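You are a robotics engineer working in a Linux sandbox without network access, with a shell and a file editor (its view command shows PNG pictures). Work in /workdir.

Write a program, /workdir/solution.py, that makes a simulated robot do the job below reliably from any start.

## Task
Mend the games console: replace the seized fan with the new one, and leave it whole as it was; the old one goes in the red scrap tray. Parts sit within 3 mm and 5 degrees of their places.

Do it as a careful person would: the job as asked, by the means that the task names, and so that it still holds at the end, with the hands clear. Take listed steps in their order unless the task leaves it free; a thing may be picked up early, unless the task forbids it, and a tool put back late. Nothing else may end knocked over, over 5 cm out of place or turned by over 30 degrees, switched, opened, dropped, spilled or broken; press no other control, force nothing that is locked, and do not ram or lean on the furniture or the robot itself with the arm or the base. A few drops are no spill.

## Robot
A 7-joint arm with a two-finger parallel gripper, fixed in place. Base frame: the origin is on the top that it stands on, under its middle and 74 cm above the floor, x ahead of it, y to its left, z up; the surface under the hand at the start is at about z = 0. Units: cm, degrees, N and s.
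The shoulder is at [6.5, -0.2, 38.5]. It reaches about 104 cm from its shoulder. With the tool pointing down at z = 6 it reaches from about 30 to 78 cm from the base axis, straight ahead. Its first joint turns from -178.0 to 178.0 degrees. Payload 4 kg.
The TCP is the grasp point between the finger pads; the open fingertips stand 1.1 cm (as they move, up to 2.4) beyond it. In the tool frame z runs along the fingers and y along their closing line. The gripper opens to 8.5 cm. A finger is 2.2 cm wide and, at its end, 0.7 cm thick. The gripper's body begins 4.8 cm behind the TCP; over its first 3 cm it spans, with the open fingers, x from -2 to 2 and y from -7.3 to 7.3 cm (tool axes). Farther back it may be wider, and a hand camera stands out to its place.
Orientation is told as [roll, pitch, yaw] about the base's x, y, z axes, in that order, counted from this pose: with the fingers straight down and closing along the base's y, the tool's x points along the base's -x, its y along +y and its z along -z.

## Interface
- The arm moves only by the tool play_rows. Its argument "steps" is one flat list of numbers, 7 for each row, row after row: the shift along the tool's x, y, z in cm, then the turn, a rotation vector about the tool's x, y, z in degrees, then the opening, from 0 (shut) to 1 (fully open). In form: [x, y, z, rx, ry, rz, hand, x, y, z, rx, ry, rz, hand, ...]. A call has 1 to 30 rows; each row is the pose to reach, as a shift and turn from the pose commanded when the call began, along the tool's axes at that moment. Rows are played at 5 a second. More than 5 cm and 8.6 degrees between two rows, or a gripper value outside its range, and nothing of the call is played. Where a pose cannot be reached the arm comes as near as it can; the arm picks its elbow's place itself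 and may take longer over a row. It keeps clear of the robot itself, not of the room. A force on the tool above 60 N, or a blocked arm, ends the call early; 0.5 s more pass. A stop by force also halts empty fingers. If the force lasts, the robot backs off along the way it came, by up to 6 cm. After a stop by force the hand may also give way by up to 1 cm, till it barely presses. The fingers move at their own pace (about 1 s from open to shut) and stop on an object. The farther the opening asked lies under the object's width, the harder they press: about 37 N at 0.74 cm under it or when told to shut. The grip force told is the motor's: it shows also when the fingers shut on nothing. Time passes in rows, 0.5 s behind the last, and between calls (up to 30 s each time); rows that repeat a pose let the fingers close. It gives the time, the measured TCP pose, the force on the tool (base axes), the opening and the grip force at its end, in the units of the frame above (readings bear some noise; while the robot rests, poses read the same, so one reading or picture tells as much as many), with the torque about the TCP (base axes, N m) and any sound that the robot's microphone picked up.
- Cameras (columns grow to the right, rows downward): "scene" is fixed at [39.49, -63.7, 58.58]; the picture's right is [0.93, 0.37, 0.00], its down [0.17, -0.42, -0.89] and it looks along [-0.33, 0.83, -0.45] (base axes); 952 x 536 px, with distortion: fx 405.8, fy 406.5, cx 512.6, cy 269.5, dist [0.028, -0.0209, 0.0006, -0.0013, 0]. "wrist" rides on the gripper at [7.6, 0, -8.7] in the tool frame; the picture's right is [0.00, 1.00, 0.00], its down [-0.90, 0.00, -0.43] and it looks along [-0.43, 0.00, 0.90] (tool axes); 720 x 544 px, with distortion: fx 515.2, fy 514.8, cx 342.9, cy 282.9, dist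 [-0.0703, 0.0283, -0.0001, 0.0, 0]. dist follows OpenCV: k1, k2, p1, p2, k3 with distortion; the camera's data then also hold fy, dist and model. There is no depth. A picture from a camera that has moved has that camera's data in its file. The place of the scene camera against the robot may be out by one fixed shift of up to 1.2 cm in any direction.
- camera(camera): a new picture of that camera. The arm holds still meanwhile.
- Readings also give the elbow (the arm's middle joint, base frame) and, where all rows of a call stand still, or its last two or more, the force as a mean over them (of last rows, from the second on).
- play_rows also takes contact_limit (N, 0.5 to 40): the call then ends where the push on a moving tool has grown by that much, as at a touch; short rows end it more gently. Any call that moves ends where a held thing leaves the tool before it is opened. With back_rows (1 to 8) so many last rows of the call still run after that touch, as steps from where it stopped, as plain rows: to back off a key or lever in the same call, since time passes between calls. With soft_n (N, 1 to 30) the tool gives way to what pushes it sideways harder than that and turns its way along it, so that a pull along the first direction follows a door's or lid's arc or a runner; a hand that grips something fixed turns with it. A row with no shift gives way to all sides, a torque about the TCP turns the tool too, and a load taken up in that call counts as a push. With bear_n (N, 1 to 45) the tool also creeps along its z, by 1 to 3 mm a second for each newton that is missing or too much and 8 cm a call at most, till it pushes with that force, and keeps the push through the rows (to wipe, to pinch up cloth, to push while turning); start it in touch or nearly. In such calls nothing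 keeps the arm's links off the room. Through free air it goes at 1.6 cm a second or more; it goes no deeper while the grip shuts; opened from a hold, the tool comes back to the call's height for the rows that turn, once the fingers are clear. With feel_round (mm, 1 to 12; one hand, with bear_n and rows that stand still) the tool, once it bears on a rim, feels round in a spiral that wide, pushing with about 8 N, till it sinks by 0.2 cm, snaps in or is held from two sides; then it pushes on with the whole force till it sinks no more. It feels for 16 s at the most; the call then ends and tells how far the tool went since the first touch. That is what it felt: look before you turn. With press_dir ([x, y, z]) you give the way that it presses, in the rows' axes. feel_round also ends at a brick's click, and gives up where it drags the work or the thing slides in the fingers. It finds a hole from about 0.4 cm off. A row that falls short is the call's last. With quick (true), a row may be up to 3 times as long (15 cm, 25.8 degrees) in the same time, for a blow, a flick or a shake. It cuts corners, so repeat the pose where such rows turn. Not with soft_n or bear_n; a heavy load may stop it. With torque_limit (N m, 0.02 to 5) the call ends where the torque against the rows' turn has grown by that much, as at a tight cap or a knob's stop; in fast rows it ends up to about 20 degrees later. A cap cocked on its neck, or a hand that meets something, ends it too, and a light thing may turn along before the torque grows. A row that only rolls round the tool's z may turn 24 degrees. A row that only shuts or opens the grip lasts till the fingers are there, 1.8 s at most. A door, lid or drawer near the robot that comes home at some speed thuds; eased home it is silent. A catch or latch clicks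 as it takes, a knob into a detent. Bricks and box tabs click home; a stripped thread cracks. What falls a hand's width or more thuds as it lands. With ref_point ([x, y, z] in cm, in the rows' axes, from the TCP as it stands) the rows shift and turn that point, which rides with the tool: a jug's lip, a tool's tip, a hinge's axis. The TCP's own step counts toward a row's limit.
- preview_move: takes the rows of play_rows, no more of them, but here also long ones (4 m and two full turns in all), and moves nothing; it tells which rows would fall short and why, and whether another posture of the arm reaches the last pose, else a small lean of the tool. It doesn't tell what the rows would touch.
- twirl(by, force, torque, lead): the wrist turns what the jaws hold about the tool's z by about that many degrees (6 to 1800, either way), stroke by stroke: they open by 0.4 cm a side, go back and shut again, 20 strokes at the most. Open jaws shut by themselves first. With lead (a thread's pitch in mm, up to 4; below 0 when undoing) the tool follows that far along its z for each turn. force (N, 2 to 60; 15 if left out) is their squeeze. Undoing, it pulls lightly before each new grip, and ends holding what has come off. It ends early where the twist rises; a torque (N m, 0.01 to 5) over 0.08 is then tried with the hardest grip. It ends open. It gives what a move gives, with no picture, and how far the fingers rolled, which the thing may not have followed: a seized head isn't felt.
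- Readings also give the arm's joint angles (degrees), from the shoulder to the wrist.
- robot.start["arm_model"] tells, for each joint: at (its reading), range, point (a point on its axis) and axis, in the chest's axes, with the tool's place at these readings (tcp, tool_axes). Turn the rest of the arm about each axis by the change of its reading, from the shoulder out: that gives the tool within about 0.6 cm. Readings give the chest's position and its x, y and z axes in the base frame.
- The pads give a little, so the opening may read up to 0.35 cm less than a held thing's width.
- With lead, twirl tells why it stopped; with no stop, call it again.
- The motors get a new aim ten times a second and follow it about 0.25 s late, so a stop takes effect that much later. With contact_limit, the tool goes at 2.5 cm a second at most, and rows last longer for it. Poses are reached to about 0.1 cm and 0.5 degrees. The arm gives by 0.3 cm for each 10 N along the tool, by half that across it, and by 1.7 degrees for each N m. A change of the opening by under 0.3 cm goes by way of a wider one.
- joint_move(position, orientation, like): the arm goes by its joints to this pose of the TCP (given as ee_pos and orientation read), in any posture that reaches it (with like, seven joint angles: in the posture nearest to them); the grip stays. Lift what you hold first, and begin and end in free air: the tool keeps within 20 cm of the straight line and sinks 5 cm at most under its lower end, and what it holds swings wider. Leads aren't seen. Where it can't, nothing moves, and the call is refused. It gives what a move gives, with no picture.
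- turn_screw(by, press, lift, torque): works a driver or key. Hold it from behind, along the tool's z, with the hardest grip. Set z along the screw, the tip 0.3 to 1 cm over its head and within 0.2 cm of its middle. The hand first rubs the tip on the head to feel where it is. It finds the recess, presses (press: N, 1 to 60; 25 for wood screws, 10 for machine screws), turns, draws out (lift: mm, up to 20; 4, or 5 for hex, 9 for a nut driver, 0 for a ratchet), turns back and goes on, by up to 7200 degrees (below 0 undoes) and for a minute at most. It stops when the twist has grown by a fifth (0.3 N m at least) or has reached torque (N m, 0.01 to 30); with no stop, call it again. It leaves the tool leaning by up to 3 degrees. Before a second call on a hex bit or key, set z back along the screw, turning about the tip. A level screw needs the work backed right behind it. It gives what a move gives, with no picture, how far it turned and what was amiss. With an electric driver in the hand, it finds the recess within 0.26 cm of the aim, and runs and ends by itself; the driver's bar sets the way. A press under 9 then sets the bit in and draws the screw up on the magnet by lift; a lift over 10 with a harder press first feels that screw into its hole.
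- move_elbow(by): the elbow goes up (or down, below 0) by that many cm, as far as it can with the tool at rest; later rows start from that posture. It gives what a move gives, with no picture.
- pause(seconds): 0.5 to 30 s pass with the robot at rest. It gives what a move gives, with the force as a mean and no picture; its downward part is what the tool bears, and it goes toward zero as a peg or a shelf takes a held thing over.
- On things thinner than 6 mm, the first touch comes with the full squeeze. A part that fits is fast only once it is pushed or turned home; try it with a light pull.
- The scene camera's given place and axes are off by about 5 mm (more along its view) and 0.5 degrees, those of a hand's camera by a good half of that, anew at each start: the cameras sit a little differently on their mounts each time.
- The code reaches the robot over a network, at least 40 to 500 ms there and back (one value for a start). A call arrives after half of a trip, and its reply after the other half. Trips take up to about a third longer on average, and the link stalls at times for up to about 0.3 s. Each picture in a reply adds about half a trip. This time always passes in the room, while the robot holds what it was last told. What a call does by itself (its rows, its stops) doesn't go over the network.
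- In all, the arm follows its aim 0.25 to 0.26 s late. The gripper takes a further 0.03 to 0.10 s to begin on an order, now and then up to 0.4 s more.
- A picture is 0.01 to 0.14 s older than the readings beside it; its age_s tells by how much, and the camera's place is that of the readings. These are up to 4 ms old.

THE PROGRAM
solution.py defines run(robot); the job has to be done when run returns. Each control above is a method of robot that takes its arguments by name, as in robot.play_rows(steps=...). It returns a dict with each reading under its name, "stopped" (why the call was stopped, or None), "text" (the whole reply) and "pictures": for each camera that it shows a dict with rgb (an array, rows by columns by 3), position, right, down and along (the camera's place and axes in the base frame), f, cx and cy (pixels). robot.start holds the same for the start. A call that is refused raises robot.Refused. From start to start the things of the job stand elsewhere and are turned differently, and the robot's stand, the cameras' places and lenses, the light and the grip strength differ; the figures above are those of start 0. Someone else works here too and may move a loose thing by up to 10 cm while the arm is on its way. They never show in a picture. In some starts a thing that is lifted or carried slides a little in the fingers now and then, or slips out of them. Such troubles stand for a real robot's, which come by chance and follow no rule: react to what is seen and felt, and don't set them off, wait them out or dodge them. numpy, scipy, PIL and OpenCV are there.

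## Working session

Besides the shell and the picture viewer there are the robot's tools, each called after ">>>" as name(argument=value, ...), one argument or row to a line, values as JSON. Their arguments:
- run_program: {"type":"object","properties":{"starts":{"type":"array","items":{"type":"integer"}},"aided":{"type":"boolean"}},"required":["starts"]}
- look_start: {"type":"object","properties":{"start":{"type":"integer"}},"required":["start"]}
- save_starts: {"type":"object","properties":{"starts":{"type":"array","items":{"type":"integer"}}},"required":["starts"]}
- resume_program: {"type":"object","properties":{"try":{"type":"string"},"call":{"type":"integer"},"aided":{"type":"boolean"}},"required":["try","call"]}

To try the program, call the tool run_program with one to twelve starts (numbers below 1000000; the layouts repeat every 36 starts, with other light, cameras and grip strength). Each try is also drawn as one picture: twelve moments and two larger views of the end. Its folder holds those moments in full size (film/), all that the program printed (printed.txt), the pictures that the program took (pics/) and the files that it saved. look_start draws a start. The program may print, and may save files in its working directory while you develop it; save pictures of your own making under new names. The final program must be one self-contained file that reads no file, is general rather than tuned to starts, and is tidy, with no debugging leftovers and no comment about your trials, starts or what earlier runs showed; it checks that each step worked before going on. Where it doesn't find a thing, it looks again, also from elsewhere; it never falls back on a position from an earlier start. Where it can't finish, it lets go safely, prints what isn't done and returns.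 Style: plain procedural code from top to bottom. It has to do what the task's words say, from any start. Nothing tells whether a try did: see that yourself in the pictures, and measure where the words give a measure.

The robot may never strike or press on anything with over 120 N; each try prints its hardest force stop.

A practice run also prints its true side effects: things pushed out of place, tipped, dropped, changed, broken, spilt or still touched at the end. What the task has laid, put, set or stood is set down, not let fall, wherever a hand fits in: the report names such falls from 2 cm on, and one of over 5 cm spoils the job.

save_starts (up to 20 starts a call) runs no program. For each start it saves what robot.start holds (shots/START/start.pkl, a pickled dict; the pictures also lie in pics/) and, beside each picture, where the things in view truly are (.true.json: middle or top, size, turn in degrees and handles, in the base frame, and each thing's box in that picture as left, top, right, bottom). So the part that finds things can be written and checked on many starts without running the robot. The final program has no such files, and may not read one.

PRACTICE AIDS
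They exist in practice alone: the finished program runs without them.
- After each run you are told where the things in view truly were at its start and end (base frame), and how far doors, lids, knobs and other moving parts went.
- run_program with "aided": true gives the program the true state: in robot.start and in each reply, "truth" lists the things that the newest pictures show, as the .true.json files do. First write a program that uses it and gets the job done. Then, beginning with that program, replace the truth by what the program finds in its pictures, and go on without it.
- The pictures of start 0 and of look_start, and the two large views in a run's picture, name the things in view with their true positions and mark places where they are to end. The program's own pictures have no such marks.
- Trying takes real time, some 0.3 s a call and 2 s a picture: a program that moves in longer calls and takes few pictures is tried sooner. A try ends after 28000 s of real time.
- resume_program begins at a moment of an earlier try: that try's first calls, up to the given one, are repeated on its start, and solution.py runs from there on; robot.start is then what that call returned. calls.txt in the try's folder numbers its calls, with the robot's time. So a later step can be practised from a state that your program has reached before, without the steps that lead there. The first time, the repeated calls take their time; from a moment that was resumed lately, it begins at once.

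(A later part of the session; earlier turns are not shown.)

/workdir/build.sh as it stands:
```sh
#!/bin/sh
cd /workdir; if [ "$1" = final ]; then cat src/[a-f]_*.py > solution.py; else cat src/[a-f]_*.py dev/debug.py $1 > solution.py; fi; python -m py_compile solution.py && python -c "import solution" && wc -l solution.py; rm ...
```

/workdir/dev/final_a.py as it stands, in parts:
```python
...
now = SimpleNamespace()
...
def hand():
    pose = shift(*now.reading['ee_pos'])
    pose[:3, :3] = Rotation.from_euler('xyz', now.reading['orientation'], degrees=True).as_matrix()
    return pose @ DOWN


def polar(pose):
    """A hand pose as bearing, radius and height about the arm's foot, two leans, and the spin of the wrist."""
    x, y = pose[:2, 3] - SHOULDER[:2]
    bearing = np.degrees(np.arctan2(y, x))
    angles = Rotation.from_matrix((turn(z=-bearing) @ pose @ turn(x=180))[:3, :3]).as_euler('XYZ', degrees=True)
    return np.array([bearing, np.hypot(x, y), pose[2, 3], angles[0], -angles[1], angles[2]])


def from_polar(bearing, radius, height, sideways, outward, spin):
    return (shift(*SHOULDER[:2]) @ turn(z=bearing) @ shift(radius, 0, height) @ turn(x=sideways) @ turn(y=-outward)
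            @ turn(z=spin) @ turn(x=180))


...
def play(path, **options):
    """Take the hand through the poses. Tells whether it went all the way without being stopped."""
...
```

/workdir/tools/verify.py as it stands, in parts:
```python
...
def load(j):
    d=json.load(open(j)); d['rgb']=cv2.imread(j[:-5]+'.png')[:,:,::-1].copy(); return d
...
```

```bash
cd /workdir && cat dev/debug.py; cat > /tmp/s.py <<'E'
exec(open('/workdir/tools/off.py').read())
for s in list(range(36))+[1015]:
    d=pickle.load(open(f'/workdir/shots/{s}/start.pkl','rb')); now.reading=d
    print(s, d['ee_pos'], d['orientation'], d['joint angles'], d['elbow'], polar(hand()))
print(d['arm_model'])
E
timeout 100 python /tmp/s.py; for r in runs/03[23]*; do echo $r $(head -6 $r/calls.txt | awk '{printf "%s:%s ", $2,substr($4,1,6)}'); done
```

```text
# ---- development wrapper
import pickle, time, warnings; warnings.simplefilter("ignore")
np.set_printoptions(precision=2, suppress=True, linewidth=200)
INJECT = {}
SALT = 0
DBG = SimpleNamespace(fuse=None, n=0, truth={}, t0=time.time())
def six(T): return np.r_[T[:3, 3], Rotation.from_matrix(T[:3, :3]).as_euler('xyz', degrees=True)]
def say(*a): print('[%5.1f]' % now.reading['clock'], *a)
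class Spy:
    def __init__(self, robot): self.robot = robot; self.start = robot.start; self.Refused = robot.Refused; self.note(robot.start)
    def note(self, r):
        for t in r.get('truth') or []:
            if 'centre' in t: DBG.truth[t['name']] = t
    def __getattr__(self, name):
        def call(**k):
            r = None
            if name == 'play_rows' and INJECT and now.held and 'bear_n' not in k:
                rows = np.reshape(k['steps'], (-1, 7))
                if DBG.fuse is not None and DBG.fuse < len(rows):
                    j = DBG.fuse; DBG.fuse = None
                    rows = np.vstack([rows, rows[-1:], rows[-1:]])[:j + 3].copy(); rows[j:, 6] = (now.width + 1.5) / 8.5
                    r = self.robot.play_rows(steps=rows.ravel().tolist())
                    r = self.robot.play_rows(steps=[0, 0, 0, 0, 0, 0, (now.width + 1.5) / 8.5] * 2)
                    r['stopped'] = 'INJECTED: the held thing left the tool'
                    print('Injected', now.held.name, 'row', DBG.row, 'hand', np.round(placed(inv(now.console), r['ee_pos']), 1))
                elif DBG.fuse is not None: DBG.fuse -= len(rows)
            r = r or getattr(self.robot, name)(**k); self.note(r)
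            if name == 'camera':
                DBG.n += 1
                pickle.dump({'pic': {a: b for a, b in r['pictures'][k['camera']].items() if a != 'rgb'}, 'width': now.reading['gripper_width'], 'mount': now.mount, 'white': now.white, 'console': now.console,
                             'truth': r.get('truth'), 'held': now.held and now.held.name, 'in_hand': getattr(now, 'in_hand', None), 'tag': sys._getframe(2).f_code.co_name + '<' + sys._getframe(3).f_code.co_name}, open('v%03d.pkl' % DBG.n, 'wb'))
            elif 'joint angles' in r:
                extra = [l for l in r['text'].split('\n') if not l.startswith(('clock', 'ee_pos', 'orientation', 'contact_force', 'wrist_torque', 'gripper_width', 'grip_force', 'joint', 'elbow', 'chest', 'mean', 'truth'))]
                print('      %6.1f' % r['clock'], name[:5], r['ee_pos'], r['orientation'], 'F', r['contact_force'], 'w', r['gripper_width'], 'J', np.round(r['joint angles']).astype(int), r['stopped'] or '', ' | '.join(x[:140] for x in extra))
            return r
        return call
import sys
def traced(f, show=lambda r: r):
    def g(*a, **k):
        try: r = f(*a, **k)
        except Setback as e:
            say('!!', f.__name__, 'Setback:', e); raise
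        say(f.__name__, *[getattr(x, 'name', '') for x in a if hasattr(x, 'name')], '->', show(r)); return r
    return g
def rel(T): return None if T is None else six(inv(now.console) @ T)

_fit = fit
def fit(*a, **k):
    r = _fit(*a, **k); DBG.last = r[1]; return r
def tr(name):
    t = DBG.truth.get({'lid': 'console lid', 'shield': 'steel shield'}.get(name, name)); return t and (t['centre'], t['yaw'], t['tilt'])
def partinfo(p): return '%s share %.2f v%d' % (rel(p.pose), DBG.last, DBG.n)
def wrap(name, show):
    f = globals()[name]
    def g(*a, **k):
        try: r = f(*a, **k)
        except Setback as e:
            say('!!', name, e, 'share %.2f v%d' % (getattr(DBG, 'last', 0), DBG.n)); raise
        say(name, *[x.name for x in a if hasattr(x, 'name')], '->', show(r, *a)); return r
    globals()[name] = g
wrap('calibrate', lambda r: (six(now.console), difference(np.eye(4), now.mount), round(DBG.last, 2)))
wrap('confirm', lambda r, p, *a: partinfo(p))
wrap('check_home', lambda r, p: partinfo(p))
wrap('examine_fan', lambda r, p, s: (r, partinfo(p), tr(p.name)))
wrap('search', lambda r, p: (partinfo(p), tr(p.name)))
wrap('check_hold', lambda r: '%s %s slide %s' % (r, partinfo(now.held), difference(DBG.grip, inv(now.in_hand))))
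def taken(r, p, grip, *a):
    DBG.grip = grip; DBG.fuse = None
    f = sys._getframe(); step = None
    while f:
        if f.f_code.co_name == 'persist': step = f.f_locals['step'].__name__
        f = f.f_back
    key = step + ' ' + p.name
    if INJECT.get(key):
        lo, hi = INJECT[key].pop(0); DBG.fuse = DBG.row = int(DBG.rng.integers(lo, hi + 1))
    return 'grip', six(grip), difference(grip, inv(now.in_hand)), now.reading['gripper_width']
wrap('take', taken)
wrap('set_down', lambda r, g: rel(g))
wrap('insert', lambda r, e: difference(now.held.home, now.held.pose))
wrap('press', lambda r, *a: (a, now.held and height_over(now.held.home)))
wrap('locate_tray', lambda r, t: rel(t.pose))
wrap('choose_grip', lambda r, f: (six(r[1]), r[2:], 'lean %.0f' % lean(r[0] @ r[1])))
_run = run
def run(robot):
    import io, contextlib
    log = open('log.txt', 'w'); DBG.rng = np.random.default_rng(int(robot.start['pictures']['wrist']['rgb'].sum()) + SALT)
    try:
        with contextlib.redirect_stdout(log): _run(Spy(robot))
    finally:
        log.close()
        L = open('log.txt').read().split('\n')
        print('; '.join([l[:130].replace('Trying again: the', '') for l in L if l.startswith(('Trying', 'Stopped', 'The console'))][-16:]), '| real %.0f s, %d views' % (time.time() - DBG.t0, DBG.n))
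0 [15.95, 51.94, 27.09] [0.0, 0.0, 0.0] [73.4, 36.9, -9.7, 80.6, 6.5, 63.1, 95.9] [13.78, 23.94, 72.11] [ 79.16  52.88  27.09  -0.     0.   100.84]
1 [-1.17, 45.0, 28.4] [0.0, 0.0, 0.0] [93.3, 27.2, -8.1, 95.1, 4.4, 58.0, 77.1] [5.37, 19.08, 75.94] [99.05 45.57 28.4  -0.    0.   80.95]
2 [45.54, 6.56, 37.56] [0.0, -0.1, 0.0] [-38.5, 34.0, -77.6, 94.0, 33.7, 79.8, 136.6] [23.22, -14.96, 73.76] [  9.42  40.08  37.56  -0.02   0.1  170.58]
3 [14.53, 45.95, 36.26] [0.0, 0.0, 0.0] [74.7, 23.9, -6.9, 84.4, 2.9, 71.8, 98.0] [11.04, 16.2, 76.9] [ 79.48  46.74  36.26  -0.     0.   100.52]
4 [-9.6, 44.99, 37.54] [0.1, 0.0, 0.1] [95.4, 25.9, -21.2, 80.6, 9.4, 75.1, 62.9] [5.24, 18.31, 76.16] [109.12  47.62  37.54  -0.03   0.09  70.98]
5 [22.29, 40.24, 36.11] [0.0, 0.0, 0.0] [63.4, 19.6, -6.1, 91.1, 2.2, 69.4, 110.2] [12.99, 12.54, 78.26] [ 67.96  43.41  36.11  -0.     0.   112.04]
6 [7.92, 42.46, 35.58] [0.0, 0.0, 0.0] [84.0, 18.7, -4.3, 93.5, 1.5, 67.8, 91.4] [8.06, 13.48, 78.31] [87.41 42.5  35.58 -0.   -0.   92.59]
7 [29.19, 33.39, 28.9] [0.0, 0.0, 0.0] [49.6, 21.0, -7.3, 104.0, 3.2, 55.1, 121.8] [16.24, 11.26, 77.7] [ 55.22  40.65  28.9   -0.     0.   124.78]
8 [3.78, 49.08, 31.09] [0.0, 0.0, 0.0] [87.5, 29.7, -7.8, 85.2, 4.3, 65.4, 83.9] [7.83, 20.96, 75.06] [92.59 49.13 31.09 -0.   -0.   87.41]
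9 [19.47, 37.12, 36.65] [0.0, 0.0, 0.0] [66.2, 14.3, -4.6, 97.5, 1.2, 68.2, 108.9] [10.76, 9.42, 79.07] [ 70.06  39.49  36.65  -0.     0.   109.94]
10 [-19.53, 41.62, 28.05] [0.0, 0.0, 0.0] [99.4, 35.9, -36.1, 88.0, 22.7, 63.6, 39.5] [2.66, 24.17, 73.01] [121.53  48.83  28.05  -0.    -0.    58.47]
11 [17.58, 42.42, 29.98] [0.0, 0.0, 0.0] [69.7, 24.0, -6.8, 96.8, 3.2, 59.3, 102.4] [12.46, 15.88, 76.84] [ 74.73  43.97  29.98  -0.     0.   105.27]
12 [21.19, 38.87, 29.16] [0.0, 0.0, 0.0] [63.3, 22.0, -7.0, 101.8, 3.1, 56.3, 108.5] [13.38, 13.89, 77.31] [ 68.65  41.73  29.16  -0.    -0.   111.35]
13 [46.83, -22.98, 27.1] [0.0, 0.0, 0.0] [-12.7, 30.3, 25.5, 94.6, -14.8, 58.4, -137.2] [26.77, -5.54, 74.9] [ -29.37   46.85   27.1     0.     -0.   -150.63]
14 [12.79, 46.23, 29.11] [0.0, 0.0, 0.0] [77.0, 27.9, -6.6, 92.2, 3.6, 60.1, 95.4] [10.98, 18.98, 75.68] [81.64 46.73 29.11 -0.   -0.   98.36]
15 [-11.9, 42.24, 33.51] [0.0, 0.0, 0.0] [92.8, 27.1, -30.2, 88.8, 14.3, 68.0, 54.3] [5.6, 19.06, 76.09] [112.97  45.88  33.51  -0.    -0.    67.03]
16 [-8.59, 45.43, 36.92] [0.0, 0.0, 0.0] [96.9, 25.8, -16.7, 81.3, 7.5, 74.0, 65.9] [4.41, 18.03, 76.8] [107.8   47.72  36.92  -0.     0.    72.2 ]
17 [24.04, 44.68, 29.72] [0.1, 0.0, 0.0] [62.8, 29.3, -7.7, 88.7, 4.2, 62.3, 108.4] [15.56, 17.96, 75.12] [ 68.01  48.18  29.72   0.04   0.09 111.99]
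18 [52.79, 7.49, 33.98] [0.0, 0.0, 0.0] [-25.2, 38.3, -60.4, 84.6, 33.7, 76.6, 142.3] [28.86, -11.7, 71.4] [  9.09  47.39  33.98   0.    -0.   170.91]
19 [50.7, -18.71, 35.84] [0.0, 0.0, 0.0] [2.6, 29.3, 41.1, 82.6, -19.4, 75.3, -140.2] [26.73, 0.18, 74.84] [ -22.71   48.46   35.84   -0.     -0.   -157.29]
20 [21.79, 49.77, 27.9] [0.0, 0.0, 0.0] [69.0, 35.2, -5.5, 81.5, 3.5, 63.4, 105.0] [15.16, 22.49, 72.99] [ 72.4   52.21  27.9   -0.    -0.   107.6 ]
21 [27.25, 45.53, 31.9] [0.1, 0.0, 0.0] [60.5, 30.5, -7.0, 82.0, 3.8, 67.6, 112.0] [17.14, 18.34, 74.51] [ 64.98  50.24  31.9    0.04   0.09 115.02]
22 [39.11, 31.24, 31.17] [0.0, 0.0, 0.0] [36.7, 25.3, -9.5, 92.5, 4.6, 62.6, 132.6] [20.71, 10.25, 76.47] [ 43.34  45.52  31.17  -0.     0.   136.66]
23 [-6.31, 50.8, 30.94] [0.0, 0.0, 0.0] [99.0, 33.7, -7.6, 78.4, 4.5, 68.2, 73.0] [3.04, 23.36, 73.71] [103.62  52.27  30.94  -0.    -0.    76.38]
24 [47.9, 17.1, 32.3] [0.0, 0.0, 0.0] [-5.5, 30.0, -42.5, 91.0, 21.5, 67.4, 138.4] [26.73, -2.65, 74.92] [ 22.2   45.26  32.3   -0.     0.   157.8 ]
25 [18.46, 42.14, 37.48] [0.1, 0.0, 0.0] [70.3, 19.6, -4.3, 88.5, 1.5, 71.9, 105.3] [11.23, 12.98, 77.98] [ 73.53  43.94  37.48   0.03   0.1  106.47]
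26 [34.47, 25.37, 30.0] [0.0, 0.0, 0.0] [31.7, 17.5, -12.5, 107.3, 4.6, 55.7, 133.8] [17.16, 6.26, 78.84] [ 41.7   38.13  30.    -0.     0.   138.3 ]
27 [48.58, 24.34, 37.33] [0.0, 0.0, 0.0] [13.9, 28.7, -25.8, 77.6, 12.4, 76.5, 140.2] [25.43, 4.06, 75.43] [ 29.75  49.05  37.33  -0.     0.   150.25]
28 [6.84, 41.66, 30.17] [0.0, 0.0, 0.0] [82.4, 21.3, -8.5, 100.9, 3.7, 58.0, 87.7] [8.41, 14.9, 77.64] [88.84 41.67 30.17 -0.   -0.   91.16]
29 [-11.2, 44.6, 34.85] [0.0, 0.0, 0.1] [94.1, 28.2, -26.6, 83.4, 12.9, 71.4, 58.0] [5.25, 19.82, 75.61] [111.09  47.8   34.85  -0.    -0.    69.01]
30 [41.45, 35.13, 28.75] [0.0, 0.0, 0.0] [37.7, 32.3, -11.0, 85.7, 6.6, 62.6, 130.0] [24.02, 13.27, 73.8] [ 44.74  49.91  28.75  -0.     0.   135.26]
31 [44.91, 30.59, 32.87] [0.0, 0.0, 0.1] [28.5, 29.9, -15.4, 82.3, 8.1, 68.9, 135.2] [24.59, 9.18, 75.14] [ 38.17  49.49  32.87   0.     0.   141.93]
32 [31.14, 29.03, 34.28] [0.0, 0.0, 0.0] [43.6, 14.4, -6.6, 102.3, 1.8, 63.5, 129.1] [13.9, 6.56, 79.54] [ 49.11  38.4   34.28  -0.     0.   130.89]
33 [47.38, 4.48, 37.27] [0.0, 0.0, 0.0] [-29.6, 24.5, -51.8, 91.8, 19.9, 73.4, 154.5] [20.64, -9.07, 76.72] [  6.18  41.62  37.27   0.    -0.   173.82]
34 [2.92, 49.8, 34.0] [0.0, 0.0, 0.0] [88.7, 29.1, -7.6, 80.4, 3.9, 70.7, 83.4] [6.76, 20.62, 75.63] [93.54 49.9  34.   -0.   -0.   86.46]
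35 [-15.33, 43.34, 37.38] [0.0, 0.0, 0.1] [95.7, 29.1, -33.5, 79.0, 16.0, 76.6, 50.6] [4.59, 20.23, 75.53] [116.2   48.3   37.38  -0.    -0.    63.9 ]
1015 [-3.89, 45.82, 27.72] [0.0, 0.0, 0.0] [96.3, 29.2, -8.5, 93.1, 4.9, 58.0, 73.7] [4.47, 20.26, 75.28] [102.18  46.88  27.72  -0.    -0.    77.82]
{'at': [96.32, 29.21, -8.52, 93.12, 4.89, 58.04, 73.67], 'range': [[-175.0, 175.0], [-126.0, 126.0], [-175.0, 175.0], [2.0, 145.0], [-175.0, 175.0], [-117.0, 117.0], [-175.0, 175.0]], 'point': [[6.0, 0.0, -12.83], [6.53, 0.06, 0.0], [6.04, 10.33, 18.37], [4.29, 20.39, 36.78], [-1.31, 37.2, 25.79], [-3.86, 45.82, 20.18], [-3.87, 45.81, 3.43]], 'axis': [[0.0, 0.0, 1.0], [-0.9939, -0.1101, 0.0], [0.0537, -0.485, -0.8728], [-0.9687, -0.2373, 0.0723], [0.2389, -0.8141, 0.5294], [-0.9595, -0.2816, 0.0], [0.0, 0.0001, 1.0]], 'slides': [False, False, False, False, False, False, False], 'tcp': [-3.87, 45.81, -10.77], 'tool_axes': [[-1.0, -0.0004, 0.0], [-0.0004, 1.0, -0.0001], [0.0, -0.0001, -1.0]]}
runs/032_start1000 1.7:play_r 3.2:move_e 8.1:play_r 10.1:play_r 11.2:move_e 11.5:camera
runs/032_start1001 1.3:play_r 6.2:play_r 7.2:play_r 8.2:move_e 8.5:camera 11.9:play_r
runs/032_start1002 1.4:play_r 6.1:play_r 7.4:play_r 8.3:move_e 8.4:camera 12.2:play_r
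runs/032_start1003 1.7:play_r 6.5:play_r 8.2:play_r 9.2:move_e 9.3:camera 13.2:play_r
runs/032_start1004 1.0:play_r 5.5:play_r 6.3:move_e 6.5:camera 9.6:play_r 9.7:camera
runs/032_start1005 0.9:play_r 2.5:move_e 7.2:play_r 9.3:play_r 10.2:move_e 10.4:camera
runs/032_start1006 1.5:play_r 6.0:play_r 7.1:move_e 7.5:camera 11.3:play_r 11.7:camera
runs/032_start1007 1.0:play_r 5.6:play_r 6.5:move_e 6.5:camera 9.0:play_r 9.1:camera
runs/032_start1008 1.7:play_r 6.5:play_r 8.2:play_r 9.2:move_e 9.4:camera 13.2:play_r
runs/032_start1009 1.9:play_r 6.0:play_r 6.9:move_e 7.1:camera 11.4:play_r 11.6:camera
runs/032_start1010 1.5:play_r 6.6:play_r 8.3:play_r 9.6:move_e 10.1:camera 14.6:play_r
runs/032_start1011 1.0:play_r 5.7:play_r 6.7:play_r 7.5:move_e 7.6:camera 10.2:play_r
runs/033_start1012 1.1:play_r 5.8:play_r 6.8:move_e 7.0:camera 9.7:play_r 9.9:camera
runs/033_start1013 0.8:play_r 5.2:play_r 6.1:move_e 6.2:camera 8.7:play_r 8.8:camera
runs/033_start1014 1.7:play_r 3.3:move_e 8.0:play_r 9.9:play_r 10.9:move_e 11.0:camera
runs/033_start1015 2.1:play_r 4.1:play_r 5.9:play_r 7.1:play_r 8.5:play_r 9.6:move_e
runs/033_start1016 1.5:play_r 2.5:move_e 7.0:play_r 7.9:move_e 8.1:camera 9.2:move_e
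runs/033_start1017 1.9:play_r 3.1:move_e 6.7:play_r 7.8:move_e 8.1:camera 9.6:move_e
runs/033_start1018 1.1:play_r 6.0:play_r 7.5:play_r 8.6:move_e 8.8:camera 12.7:play_r
runs/033_start1019 0.9:play_r 5.3:play_r 6.4:move_e 6.7:camera 10.3:play_r 10.6:camera
runs/033_start1020 1.8:play_r 6.3:play_r 7.4:move_e 7.8:camera 11.8:play_r 12.2:camera
runs/033_start1021 1.6:play_r 3.8:move_e 8.4:play_r 11.3:play_r 12.2:move_e 12.3:camera
runs/033_start1022 1.6:play_r 6.5:play_r 7.9:play_r 9.1:move_e 9.4:camera 12.9:play_r
runs/033_start1023 0.9:play_r 5.8:play_r 7.0:play_r 8.0:move_e 8.2:camera 11.4:play_r
```

```bash
cd /workdir && cat > dev/open1.py <<'E'

class Done(BaseException): pass
def survey():
    raise Done()
_run2 = run
def run(robot):
    try: _run2(robot)
    except Done: pass
E
./build.sh dev/open1.py
```

```text
1233 solution.py
```

>>> run_program(
  starts=[1015],
  aided=true,
)

```text
start 1015: the program ran to its end; ended at 22 s after 16 calls; force stops 0; side effects: none; picture: runs/035_start1015/film.png
truly, at the start (base frame, cm): new fan middle [24.4, 53.7, 2.4], turned 123.0 degrees; console lid middle [27.3, 68.0, 6.3], turned -90.0 degrees; red scrap tray top [36.3, 49.0, 0.4], turned -90.0 degrees; fan holder middle [18.2, 52.0, 0.9], turned -122.0 degrees
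truly, at the end (base frame, cm): new fan middle [24.4, 53.7, 2.4], turned 123.0 degrees; console lid middle [27.3, 68.0, 6.3], turned -90.0 degrees; red scrap tray top [36.3, 49.0, 0.4], turned -90.0 degrees; fan holder middle [18.2, 52.0, 0.9], turned -122.0 degrees
Trying again: it found no way there; nothing moved; Trying again: it found no way there; nothing moved | real 13 s, 1 views
```

```bash
cd /workdir && cp dev/final_a.py solution.py && cat runs/034*/log.txt | cut -c1-330
```

```text
cat: 'runs/034*/log.txt': No such file or directory
```

```bash
cd /workdir && cat runs/035*/log.txt | cut -c1-400
```

```text
         1.9 play_ [-3.96, 45.85, 32.2] [0.1, 0.0, 0.0] F [0.1, -0.6, 0.4] w 8.55 J [ 90  27 -18  88   9  66  70] stopped in row 4: the arm was blocked (arm near the robot's body); the commanded pose is now the measured one stops so far: 1 | stopped in row 4: the arm was blocked (arm near the robot's body); the commanded pose is now the measured one
         2.9 play_ [-3.94, 45.8, 32.09] [0.0, 0.0, 0.0] F [-0.8, 0.6, -0.5] w 8.55 J [ 90  27 -18  89   9  66  70] stopped in row 1: the arm was blocked (arm near the robot's body); the commanded pose is now the measured one stops so far: 2 | stopped in row 1: the arm was blocked (arm near the robot's body); the commanded pose is now the measured one
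         4.1 play_ [-3.92, 45.82, 32.23] [0.0, 0.0, 0.0] F [0.9, -1.0, -0.1] w 8.55 J [ 90  27 -18  88   9  66  70] stopped in row 2: the arm was blocked (arm near the robot's body); the commanded pose is now the measured one stops so far: 3 | stopped in row 2: the arm was blocked (arm near the robot's body); the commanded pose is now the measured one
         6.8 play_ [-4.75, 48.79, 42.08] [9.3, 3.3, -8.3] F [-0.2, 0.1, 0.3] w 8.55 J [ 78  23 -37  80  17  72  56]  stops so far: 3
Trying again: it found no way there; nothing moved
         8.2 play_ [-4.74, 48.78, 42.04] [9.3, 3.3, -8.3] F [-0.5, 1.4, 0.1] w 8.55 J [ 78  23 -37  80  16  72  56]  stops so far: 3
         9.4 move_ [-4.74, 48.79, 42.04] [9.3, 3.3, -8.3] F [0.9, 0.6, -0.2] w 8.55 J [ 78  23 -37  80  16  72  56]  out of reach, approached as far as the arm can: row 1 | stops so far: 3
        10.3 play_ [-4.74, 48.78, 42.04] [9.3, 3.3, -8.3] F [-0.6, -0.1, -0.1] w 8.55 J [ 78  23 -37  80  16  72  56] stopped in row 1: the arm was blocked (arm near the robot's body); the commanded pose is now the measured one stops so far: 4 | stopped in row 1: the arm was blocked (arm near the robot's body); the commanded pose is now the measured one
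        12.4 play_ [-4.92, 48.54, 50.09] [9.0, 4.5, -15.3] F [0.3, 0.3, -0.7] w 8.55 J [ 72  25 -52  67  23  87  45]  stops so far: 4
        14.3 play_ [-4.76, 49.03, 42.09] [8.1, 5.7, -22.0] F [1.3, -0.5, -0.3] w 8.55 J [ 71  27 -50  80  23  73  37]  stops so far: 4
Trying again: it found no way there; nothing moved
        15.6 play_ [-4.78, 49.05, 42.09] [8.1, 5.7, -22.0] F [-0.3, 0.2, 0.9] w 8.55 J [ 71  27 -50  80  23  74  37]  stops so far: 4
        17.1 move_ [-4.79, 49.0, 42.06] [8.1, 5.6, -22.0] F [-0.1, 0.7, 0.0] w 8.55 J [ 75  25 -43  80  19  72  40]  out of reach, approached as far as the arm can: row 1 | stops so far: 4
        20.2 play_ [-4.33, 46.73, 38.8] [0.1, 34.9, -77.7] F [-0.9, -0.1, -0.9] w 8.55 J [ 72   6 -33 116  11  24 -10]  stops so far: 4
        21.4 move_ [-4.33, 46.74, 38.79] [0.2, 34.9, -77.6] F [0.1, 0.8, 0.4] w 8.55 J [ 72   6 -33 116  11  24 -10]  out of reach, approached as far as the arm can: row 1 | stops so far: 4
```

```bash
cd /workdir && grep -l "robot's body" runs/*/log.txt runs/*/printed.txt 2>/dev/null; grep -h "robot's body" runs/*/log.txt runs/*/printed.txt | cut -c1-190 | head -40; ls runs/*/log.txt | wc -l; echo; grep -h "found no way\|did not get to" runs/*/log.txt | cut -c1-80 | sort | uniq -c; grep -c . /dev/null; grep -l "joint" runs/*/calls.txt
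```

```text
runs/031_start29/log.txt
runs/035_start1015/log.txt
         0.8 play_ [-11.18, 44.61, 34.85] [0.0, 0.0, 0.0] F [0.2, -0.3, 0.1] w 8.53 J [ 94  28 -27  83  13  71  58] stopped in row 1: the arm was blocked (arm near the robot's body); the com
         1.9 play_ [-3.96, 45.85, 32.2] [0.1, 0.0, 0.0] F [0.1, -0.6, 0.4] w 8.55 J [ 90  27 -18  88   9  66  70] stopped in row 4: the arm was blocked (arm near the robot's body); the comma
         2.9 play_ [-3.94, 45.8, 32.09] [0.0, 0.0, 0.0] F [-0.8, 0.6, -0.5] w 8.55 J [ 90  27 -18  89   9  66  70] stopped in row 1: the arm was blocked (arm near the robot's body); the comm
         4.1 play_ [-3.92, 45.82, 32.23] [0.0, 0.0, 0.0] F [0.9, -1.0, -0.1] w 8.55 J [ 90  27 -18  88   9  66  70] stopped in row 2: the arm was blocked (arm near the robot's body); the com
        10.3 play_ [-4.74, 48.78, 42.04] [9.3, 3.3, -8.3] F [-0.6, -0.1, -0.1] w 8.55 J [ 78  23 -37  80  16  72  56] stopped in row 1: the arm was blocked (arm near the robot's body); the c
42

      1 Stopped: the hand did not get to its place. Not done: put the seized fan in the 
      1 Stopped: the hand did not get to its place. Not done: seat the new fan; put the 
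      2 Trying again: it found no way there; nothing moved
     12 Trying again: the hand did not get to its place
      1 [189.7] !! search the hand did not get to its place share 0.96 v31
      1 [193.4] !! search the hand did not get to its place share 0.96 v31
      1 [197.1] !! search the hand did not get to its place share 0.96 v31
      1 [200.8] !! search the hand did not get to its place share 0.96 v31
      1 [204.8] !! search the hand did not get to its place share 0.96 v31
      1 [208.5] !! search the hand did not get to its place share 0.96 v31
      1 [212.4] !! search the hand did not get to its place share 0.96 v31
      1 [231.6] !! examine_fan the hand did not get to its place share 0.36 v52
      1 [231.6] !! search the hand did not get to its place share 0.36 v52
      1 [276.0] !! set_down the hand did not get to its place share 0.95 v54
      1 [277.2] !! set_down the hand did not get to its place share 0.95 v54
      1 [278.2] !! set_down the hand did not get to its place share 0.95 v54
      1 [279.4] !! set_down the hand did not get to its place share 0.95 v54
      1 [280.5] !! set_down the hand did not get to its place share 0.95 v54
      1 [281.7] !! set_down the hand did not get to its place share 0.95 v54
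      1 [282.9] !! set_down the hand did not get to its place share 0.95 v54
0
runs/019_start0/calls.txt
runs/019_start19/calls.txt
runs/020_start11/calls.txt
runs/020_start12/calls.txt
runs/020_start13/calls.txt
runs/020_start14/calls.txt
runs/020_start18/calls.txt
runs/020_start2/calls.txt
runs/020_start28/calls.txt
runs/020_start32/calls.txt
runs/020_start7/calls.txt
runs/020_start8/calls.txt
runs/020_start9/calls.txt
runs/028_start12/calls.txt
runs/028_start18/calls.txt
runs/028_start20/calls.txt
runs/028_start22/calls.txt
```

View /workdir/runs/035_start1015/film.png

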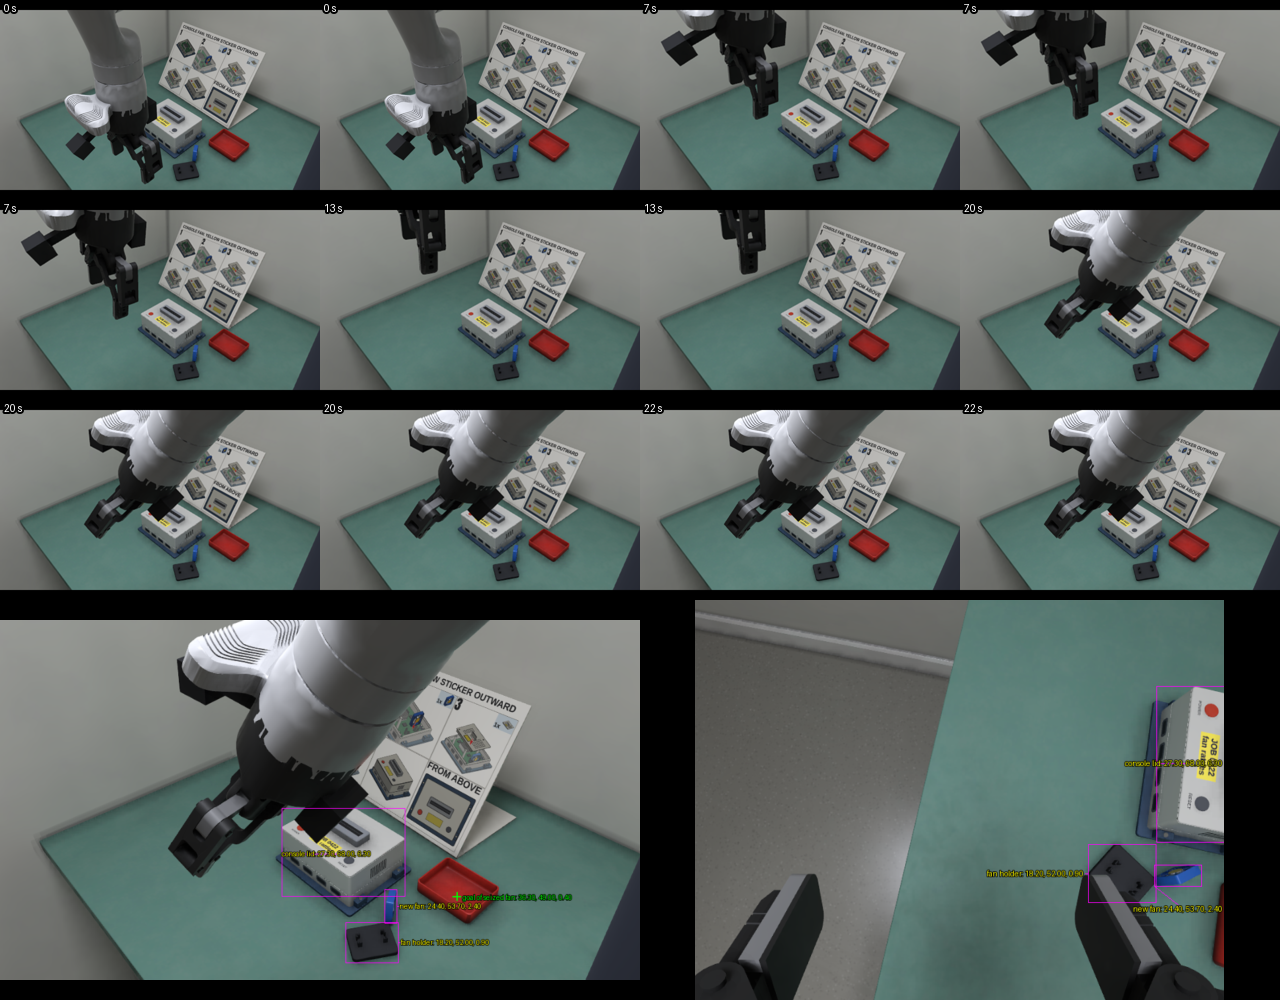

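```bash
cd /workdir && cat > dev/open2.py <<'E'

def _run(robot):
    vars(now).update(robot=robot, reading=robot.start, opening=8.5, held=None, sounds='', failed_grips=[],
                     mount=np.eye(4), white=np.float32([200, 200, 200]), bench_tint=None, console=np.eye(4),
                     taken=np.ones((320, 320), np.uint8), parts=[])
    p = polar(hand()); print('start', p)
    def go(b, r, z, out, spin):
        a, c = polar(hand()), np.array([b, r, z, 0, out, spin], float)
        n = int(max(abs(c - a)[[0, 4, 5]].max() / 3, abs(c - a)[1:3].max() / 2)) + 1
        print('go', c); return play([from_polar(*(a + (c - a) * (k + 1) / n)) for k in range(n)])
    go(70, 48, 39, 0, p[5]); go(70, 48, 39, 0, 0)
    for r, out in ((48, 0), (48, 35), (62, 0)):
        go(60, r, 39, out, 0); now.reading = robot.move_elbow(by=20)
        for b in (80, 90, 100, 110, 120, 135, 150):
            go(b, r, 39, out, 0)
        for b in (120, 90): go(b, r, 39, out, 0)
    go(0, 48, 45, 0, 0); now.reading = robot.move_elbow(by=20)
    for b in (-40, -70, -90, -105, -120): go(b, 48, 45, 0, 0)
E
./build.sh dev/open2.py
```

```text
1243 solution.py
```

>>> run_program(
  starts=[1015],
  aided=true,
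)

```text
start 1015: the program ran to its end; ended at 111 s after 44 calls; force stops 0; side effects: none; picture: runs/036_start1015/film.png
truly, at the start (base frame, cm): new fan middle [24.4, 53.7, 2.4], turned 123.0 degrees; console lid middle [27.3, 68.0, 6.3], turned -90.0 degrees; red scrap tray top [36.3, 49.0, 0.4], turned -90.0 degrees; fan holder middle [18.2, 52.0, 0.9], turned -122.0 degrees
truly, at the end (base frame, cm): new fan middle [24.4, 53.7, 2.4], turned 123.0 degrees; console lid middle [27.3, 68.0, 6.3], turned -90.0 degrees; red scrap tray top [36.3, 49.0, 0.4], turned -90.0 degrees
 | real 56 s, 0 views
```

```bash
cd /workdir && cp dev/final_a.py solution.py && cat $(ls -d runs/*start1015 | tail -1)/log.txt | sed -e 's/F \[[^]]*\] w [0-9.]*//' -e 's/; the commanded.*//' -e 's/stops so far.*//' | paste -sd' ' | sed 's/ go /\ngo /g' | tr -s ' ' | cut -c1-260
```

```text
start [102.18 46.88 27.72 -0. -0. 77.82]
go [70. 48. 39. 0. 0. 77.82] 2.9 play_ [22.47, 45.01, 38.98] [0.1, -0.1, -32.1] J [71 24 1 79 0 77 78] 
go [70. 48. 39. 0. 0. 0.] 7.8 play_ [22.39, 45.18, 39.02] [-0.1, -0.1, -92.1] J [79 24 14 78 -6 78 23] 9.9 play_ [22.44, 45.07, 39.03] [-0.2, -0.1, -109.9] J [82 25 19 79 -8 78 7] 
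go [60. 48. 39. 0. 0. 0.] 11.5 play_ [29.93, 41.49, 39.05] [-0.2, 0.2, -120.2] J [74 24 22 79 -9 78 8] 12.7 move_ [29.93, 41.51, 39.06] [-0.1, 0.3, -120.1] J [74 24 22 79 -9 78 8] out of reach, approached as far as the arm can: row 1
go [80. 48. 39. 0. 0. 0.] 14.9 play_ [14.22, 47.38, 38.98] [0.4, -0.2, -100.2] J [90 25 15 78 -6 78 5] 
go [90. 48. 39. 0. 0. 0.] 15.8 play_ [14.32, 47.39, 38.98] [0.2, -0.2, -100.2] J [89 25 15 78 -6 78 5] stopped in row 1: the arm was blocked (arm near the robot's body)
go [100. 48. 39. 0. 0. 0.] 17.7 play_ [10.23, 47.7, 39.09] [0.3, -0.1, -95.3] J [86 24 2 78 -1 78 0] stopped in row 4: the arm was blocked (arm near the robot's body)
go [110. 48. 39. 0. 0. 0.] 18.8 play_ [9.97, 47.72, 39.04] [0.3, -0.2, -95.1] J [86 24 2 78 0 78 0] stopped in row 2: the arm was blocked (arm near the robot's body)
go [120. 48. 39. 0. 0. 0.] 22.0 play_ [-14.97, 43.12, 39.02] [0.3, -0.1, -64.2] J [ 93 29 -38 77 18 80 -15] stopped in row 12: the arm was blocked (arm near the robot's body)
go [135. 48. 39. 0. 0. 0.] 24.7 play_ [-27.92, 33.9, 38.97] [0.0, 0.0, -44.9] J [100 38 -66 77 35 86 -28] 
go [150. 48. 39. 0. 0. 0.] 26.6 play_ [-35.59, 23.98, 39.13] [0.1, -0.1, -30.3] J [113 44 -77 76 42 91 -35] 
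go [120. 48. 39. 0. 0. 0.] 29.6 play_ [-18.08, 41.7, 38.64] [-0.3, 0.0, -59.8] J [ 83 43 -74 77 41 89 -33] 
go [90. 48. 39. 0. 0. 0.] 32.7 play_ [6.2, 48.19, 39.36] [0.0, -0.1, -90.2] J [ 54 41 -72 76 39 89 -31] 
go [60. 48. 39. 0. 35. 0.] 35.9 play_ [29.97, 41.59, 39.0] [-0.1, 35.1, -120.0] J [ -4 21 -82 115 51 35 -46] 39.4 move_ [29.86, 41.65, 38.95] [0.1, 35.2, -119.9] J [ 45 5 -16 116 4 24 -4] out of reach, approached as far as the arm can: row 1 | 
go [80. 48. 39. 0. 35. 0.] 41.7 play_ [14.4, 46.97, 38.97] [0.0, 34.9, -99.7] J [ 55 5 -26 116 6 24 -5] 
go [90. 48. 39. 0. 35. 0.] 43.4 play_ [5.94, 48.05, 38.95] [0.1, 35.0, -90.4] J [ 63 6 -30 116 10 24 -10] 
go [100. 48. 39. 0. 35. 0.] 45.0 play_ [-2.22, 47.07, 39.27] [0.0, 35.3, -79.8] J [ 67 6 -35 116 9 24 -8] 
go [110. 48. 39. 0. 35. 0.] 47.5 play_ [-10.6, 45.3, 38.87] [0.0, 35.0, -70.0] J [ 61 10 -56 115 24 26 -22] 
go [120. 48. 39. 0. 35. 0.] 50.7 play_ [-18.12, 41.3, 39.2] [-0.1, 35.0, -59.9] J [ 55 24 -86 115 56 39 -51] 
go [135. 48. 39. 0. 35. 0.] 53.7 play_ [-27.99, 34.19, 38.8] [0.2, 35.0, -45.1] J [ 75 45 -103 115 77 64 -66] 
go [150. 48. 39. 0. 35. 0.] 55.7 play_ [-35.27, 24.16, 39.15] [-0.2, 35.1, -29.9] J [ 94 56 -112 115 83 79 -69] 
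go [120. 48. 39. 0. 35. 0.] 58.7 play_ [-17.76, 41.24, 38.8] [0.0, 35.1, -60.0] J [ 67 60 -115 116 85 85 -71] 
go [90. 48. 39. 0. 35. 0.] 61.5 play_ [5.89, 48.11, 39.09] [0.0, 35.0, -90.2] J [ 40 63 -118 115 87 91 -72] 
go [60. 62. 39. 0. 0. 0.] 64.7 play_ [36.62, 53.97, 38.96] [-0.1, -0.3, -120.0] J [ 44 62 -83 36 67 109 -22] 68.0 move_ [36.62, 53.97, 39.01] [0.1, -0.1, -120.0] J [ 55 48 -18 37 13 96 -6] out of reach, approached as far as the arm can: row 1 | 
go [80. 62. 39. 0. 0. 0.] 70.2 play_ [16.95, 60.91, 39.24] [0.3, -0.2, -100.0] J [ 74 48 -20 37 15 96 -6] 
go [90. 62. 39. 0. 0. 0.] 71.8 play_ [5.9, 61.89, 38.99] [-0.1, 0.2, -90.1] J [ 83 48 -22 39 16 95 -7] 
go [100. 62. 39. 0. 0. 0.] 73.6 play_ [-4.43, 61.03, 38.94] [0.0, -0.2, -79.7] J [ 93 48 -23 38 17 96 -6] 
go [110. 62. 39. 0. 0. 0.] 75.2 play_ [-15.27, 58.2, 39.24] [0.1, 0.2, -70.0] J [103 48 -24 38 18 96 -7] 
go [120. 62. 39. 0. 0. 0.] 76.9 play_ [-25.37, 53.92, 38.95] [0.0, 0.1, -60.3] J [113 49 -25 36 19 96 -8] 
go [135. 62. 39. 0. 0. 0.] 78.7 play_ [-37.59, 43.73, 38.59] [0.0, 0.0, -45.0] J [126 48 -27 40 20 95 -8] 
go [150. 62. 39. 0. 0. 0.] 80.7 play_ [-47.59, 31.11, 39.42] [0.0, 0.0, -30.0] J [142 49 -29 37 22 97 -8] 
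go [120. 62. 39. 0. 0. 0.] 84.3 play_ [-25.24, 53.36, 38.73] [-0.3, -0.1, -59.8] J [113 48 -24 39 17 95 -7] 
go [90. 62. 39. 0. 0. 0.] 87.3 play_ [6.09, 61.98, 39.01] [-0.2, 0.2, -90.1] J [ 84 48 -18 38 13 95 -5] 
go [ 0. 48. 45. 0. 0. 0.] 92.9 play_ [51.43, 26.45, 43.45] [0.0, 0.1, -150.0] J [26 30 -7 61 4 89 -3] 95.7 play_ [54.21, 0.08, 44.8] [-0.2, 0.2, -179.8] J [ 1 23 2 69 -1 87 1] 96.9 move_ [54.24, 0.14, 44.8] [0.0, 0.2, -179.7] J [ 2 23 2 69 -1 87 1] out of reac
go [-40. 48. 45. 0. 0. 0.] 100.5 play_ [42.82, -30.58, 45.32] [-0.3, -0.1, 139.7] J [-30 23 17 69 -7 89 5] 
go [-70. 48. 45. 0. 0. 0.] 104.3 play_ [22.29, -45.34, 45.04] [0.2, 0.3, 110.0] J [-53 24 28 70 -11 88 10] 
go [-90. 48. 45. 0. 0. 0.] 106.5 play_ [5.96, -48.12, 44.89] [-0.1, -0.1, 90.2] J [-70 25 35 70 -14 89 12] 
go [-105. 48. 45. 0. 0. 0.] 108.3 play_ [-6.31, -46.23, 44.99] [-0.1, -0.1, 74.8] J [-82 25 40 70 -16 90 13] 
go [-120. 48. 45. 0. 0. 0.] 110.5 play_ [-18.23, -41.56, 45.26] [-0.1, 0.2, 60.2] J [-95 26 44 70 -18 91 16] 
```

```bash
cd /workdir && cat tools/ed.py; python - <<'E'
import re,glob
for f in sorted(glob.glob('/workdir/runs/0[23]*/log.txt')):
    if '036_' in f or '035_' in f: continue
    n=0
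    for l in open(f):
        m=re.match(r'\s+([\d.]+) (\w+) (\[[^]]*\]).* J \[([^]]*)\]',l)
        if m:
            J=[int(x) for x in m[4].split()]
            if J[0]>80 and J[1]<36 and float(m[1])>12 and n<3: n+=1; print(f.split('/')[-2],m[1],m[3],J)
E
```

```text
def sub(p, a, b, n=1):
    s=open(p).read(); assert s.count(a)>=1, (p,a); assert n==0 or s.count(a)==n, (p,a,s.count(a)); open(p,'w').write(s.replace(a,b))
def cut(p, a, b, new):
    s=open(p).read(); i=s.index(a); j=s.index(b,i) if b else len(s); open(p,'w').write(s[:i]+new+s[j:])
A,B,C,D,E,F=['/workdir/src/'+x for x in ('a_base.py','b_vision.py','c_world.py','d_find.py','e_handle.py','f_job.py')]
022_start0 17.2 [2.64, 30.83, 36.94] [90, -14, -4, 131, -4, 38, 5]
022_start0 21.4 [2.14, 54.74, 36.95] [81, 19, -17, 97, 11, 39, -9]
022_start11 15.8 [2.19, 41.07, 36.96] [86, 1, -9, 118, 1, 35, -2]
022_start11 19.2 [2.29, 64.84, 36.8] [83, 32, -16, 76, 12, 47, -8]
022_start3 14.5 [2.21, 30.74, 36.69] [94, -14, -2, 131, 0, 37, 0]
022_start5 17.1 [2.63, 36.18, 36.88] [88, -6, -6, 125, -2, 35, 2]
022_start5 20.9 [2.75, 60.17, 36.76] [84, 26, -14, 86, 10, 43, -8]
024_start11 15.8 [2.27, 41.13, 36.99] [86, 1, -9, 118, 1, 35, -1]
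024_start11 19.4 [2.32, 64.84, 36.7] [84, 32, -16, 76, 13, 48, -9]
024_start15 198.4 [-0.84, 46.59, 21.37] [94, 35, -7, 97, 5, 49, 63]
024_start15 204.8 [3.25, 47.02, 21.34] [101, 34, 12, 98, -9, 48, -60]
024_start32 36.2 [2.23, 65.15, 37.07] [83, 33, -17, 75, 13, 48, -9]
025_start10 104.4 [2.28, 59.63, 36.83] [83, 26, -15, 87, 10, 43, -8]
025_start10 415.5 [2.44, 35.99, 36.81] [83, -6, -12, 125, -2, 35, 1]
025_start10 418.6 [2.53, 59.46, 36.82] [86, 25, -9, 88, 6, 42, -4]
025_start14 18.0 [7.24, 35.89, 36.89] [89, -7, 0, 126, 1, 35, -1]
025_start14 21.9 [7.43, 59.81, 36.63] [84, 25, -8, 88, 6, 42, -4]
025_start14 547.9 [7.08, 35.91, 36.95] [88, -6, 0, 126, 0, 36, 1]
025_start6 15.6 [7.23, 36.11, 36.96] [84, -6, -4, 126, -1, 35, 1]
025_start6 18.6 [7.16, 60.11, 36.53] [87, 25, -2, 87, 1, 42, -1]
025_start6 206.8 [7.3, 60.06, 36.77] [85, 25, -4, 87, 2, 42, -1]
025_start8 119.9 [7.18, 41.0, 36.87] [81, 1, -7, 119, 1, 34, -1]
025_start8 123.3 [7.27, 64.97, 36.72] [84, 32, -8, 76, 6, 47, -4]
025_start9 18.3 [2.34, 35.55, 37.11] [87, -7, -8, 126, -2, 36, 2]
025_start9 22.5 [2.3, 60.04, 36.84] [85, 26, -12, 87, 9, 43, -6]
025_start9 48.7 [13.62, 32.57, 12.22] [88, 35, 14, 128, -25, 19, -77]
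027_start12 21.1 [7.07, 64.42, 36.8] [86, 31, -5, 78, 4, 47, -2]
027_start7 26.4 [7.21, 65.18, 36.92] [84, 32, -8, 76, 6, 48, -4]
028_start12 20.7 [6.99, 64.45, 36.84] [86, 31, -5, 78, 4, 46, -3]
028_start20 18.5 [2.54, 40.78, 36.86] [90, 1, -5, 119, 1, 34, -1]
028_start20 22.8 [2.41, 64.62, 36.66] [84, 32, -16, 77, 13, 48, -9]
028_start22 34.2 [2.26, 59.84, 36.96] [83, 26, -15, 87, 10, 43, -7]
028_start22 125.9 [22.72, 58.85, 33.21] [83, 35, 19, 75, -18, 58, 23]
028_start22 128.6 [19.67, 48.12, 42.14] [83, 19, 14, 82, -5, 70, 11]
029_start22 33.9 [2.35, 59.74, 36.86] [82, 26, -16, 87, 10, 43, -8]
030_start22 34.3 [2.3, 59.77, 36.93] [83, 26, -15, 87, 10, 43, -8]
030_start25 16.0 [6.93, 31.26, 36.89] [87, -13, -1, 131, -1, 38, 1]
030_start25 19.7 [7.17, 55.33, 36.92] [82, 19, -8, 96, 5, 40, -4]
031_start27 35.6 [2.09, 65.25, 36.86] [84, 33, -16, 75, 12, 48, -8]
031_start28 17.3 [2.43, 40.61, 36.95] [86, 0, -9, 120, 1, 34, -1]
031_start28 20.9 [2.48, 64.52, 36.74] [86, 32, -11, 77, 8, 47, -5]
031_start28 509.7 [2.5, 40.94, 36.97] [82, 1, -12, 119, 0, 35, 0]
031_start29 36.8 [2.3, 64.79, 36.76] [82, 32, -18, 77, 14, 47, -10]
```

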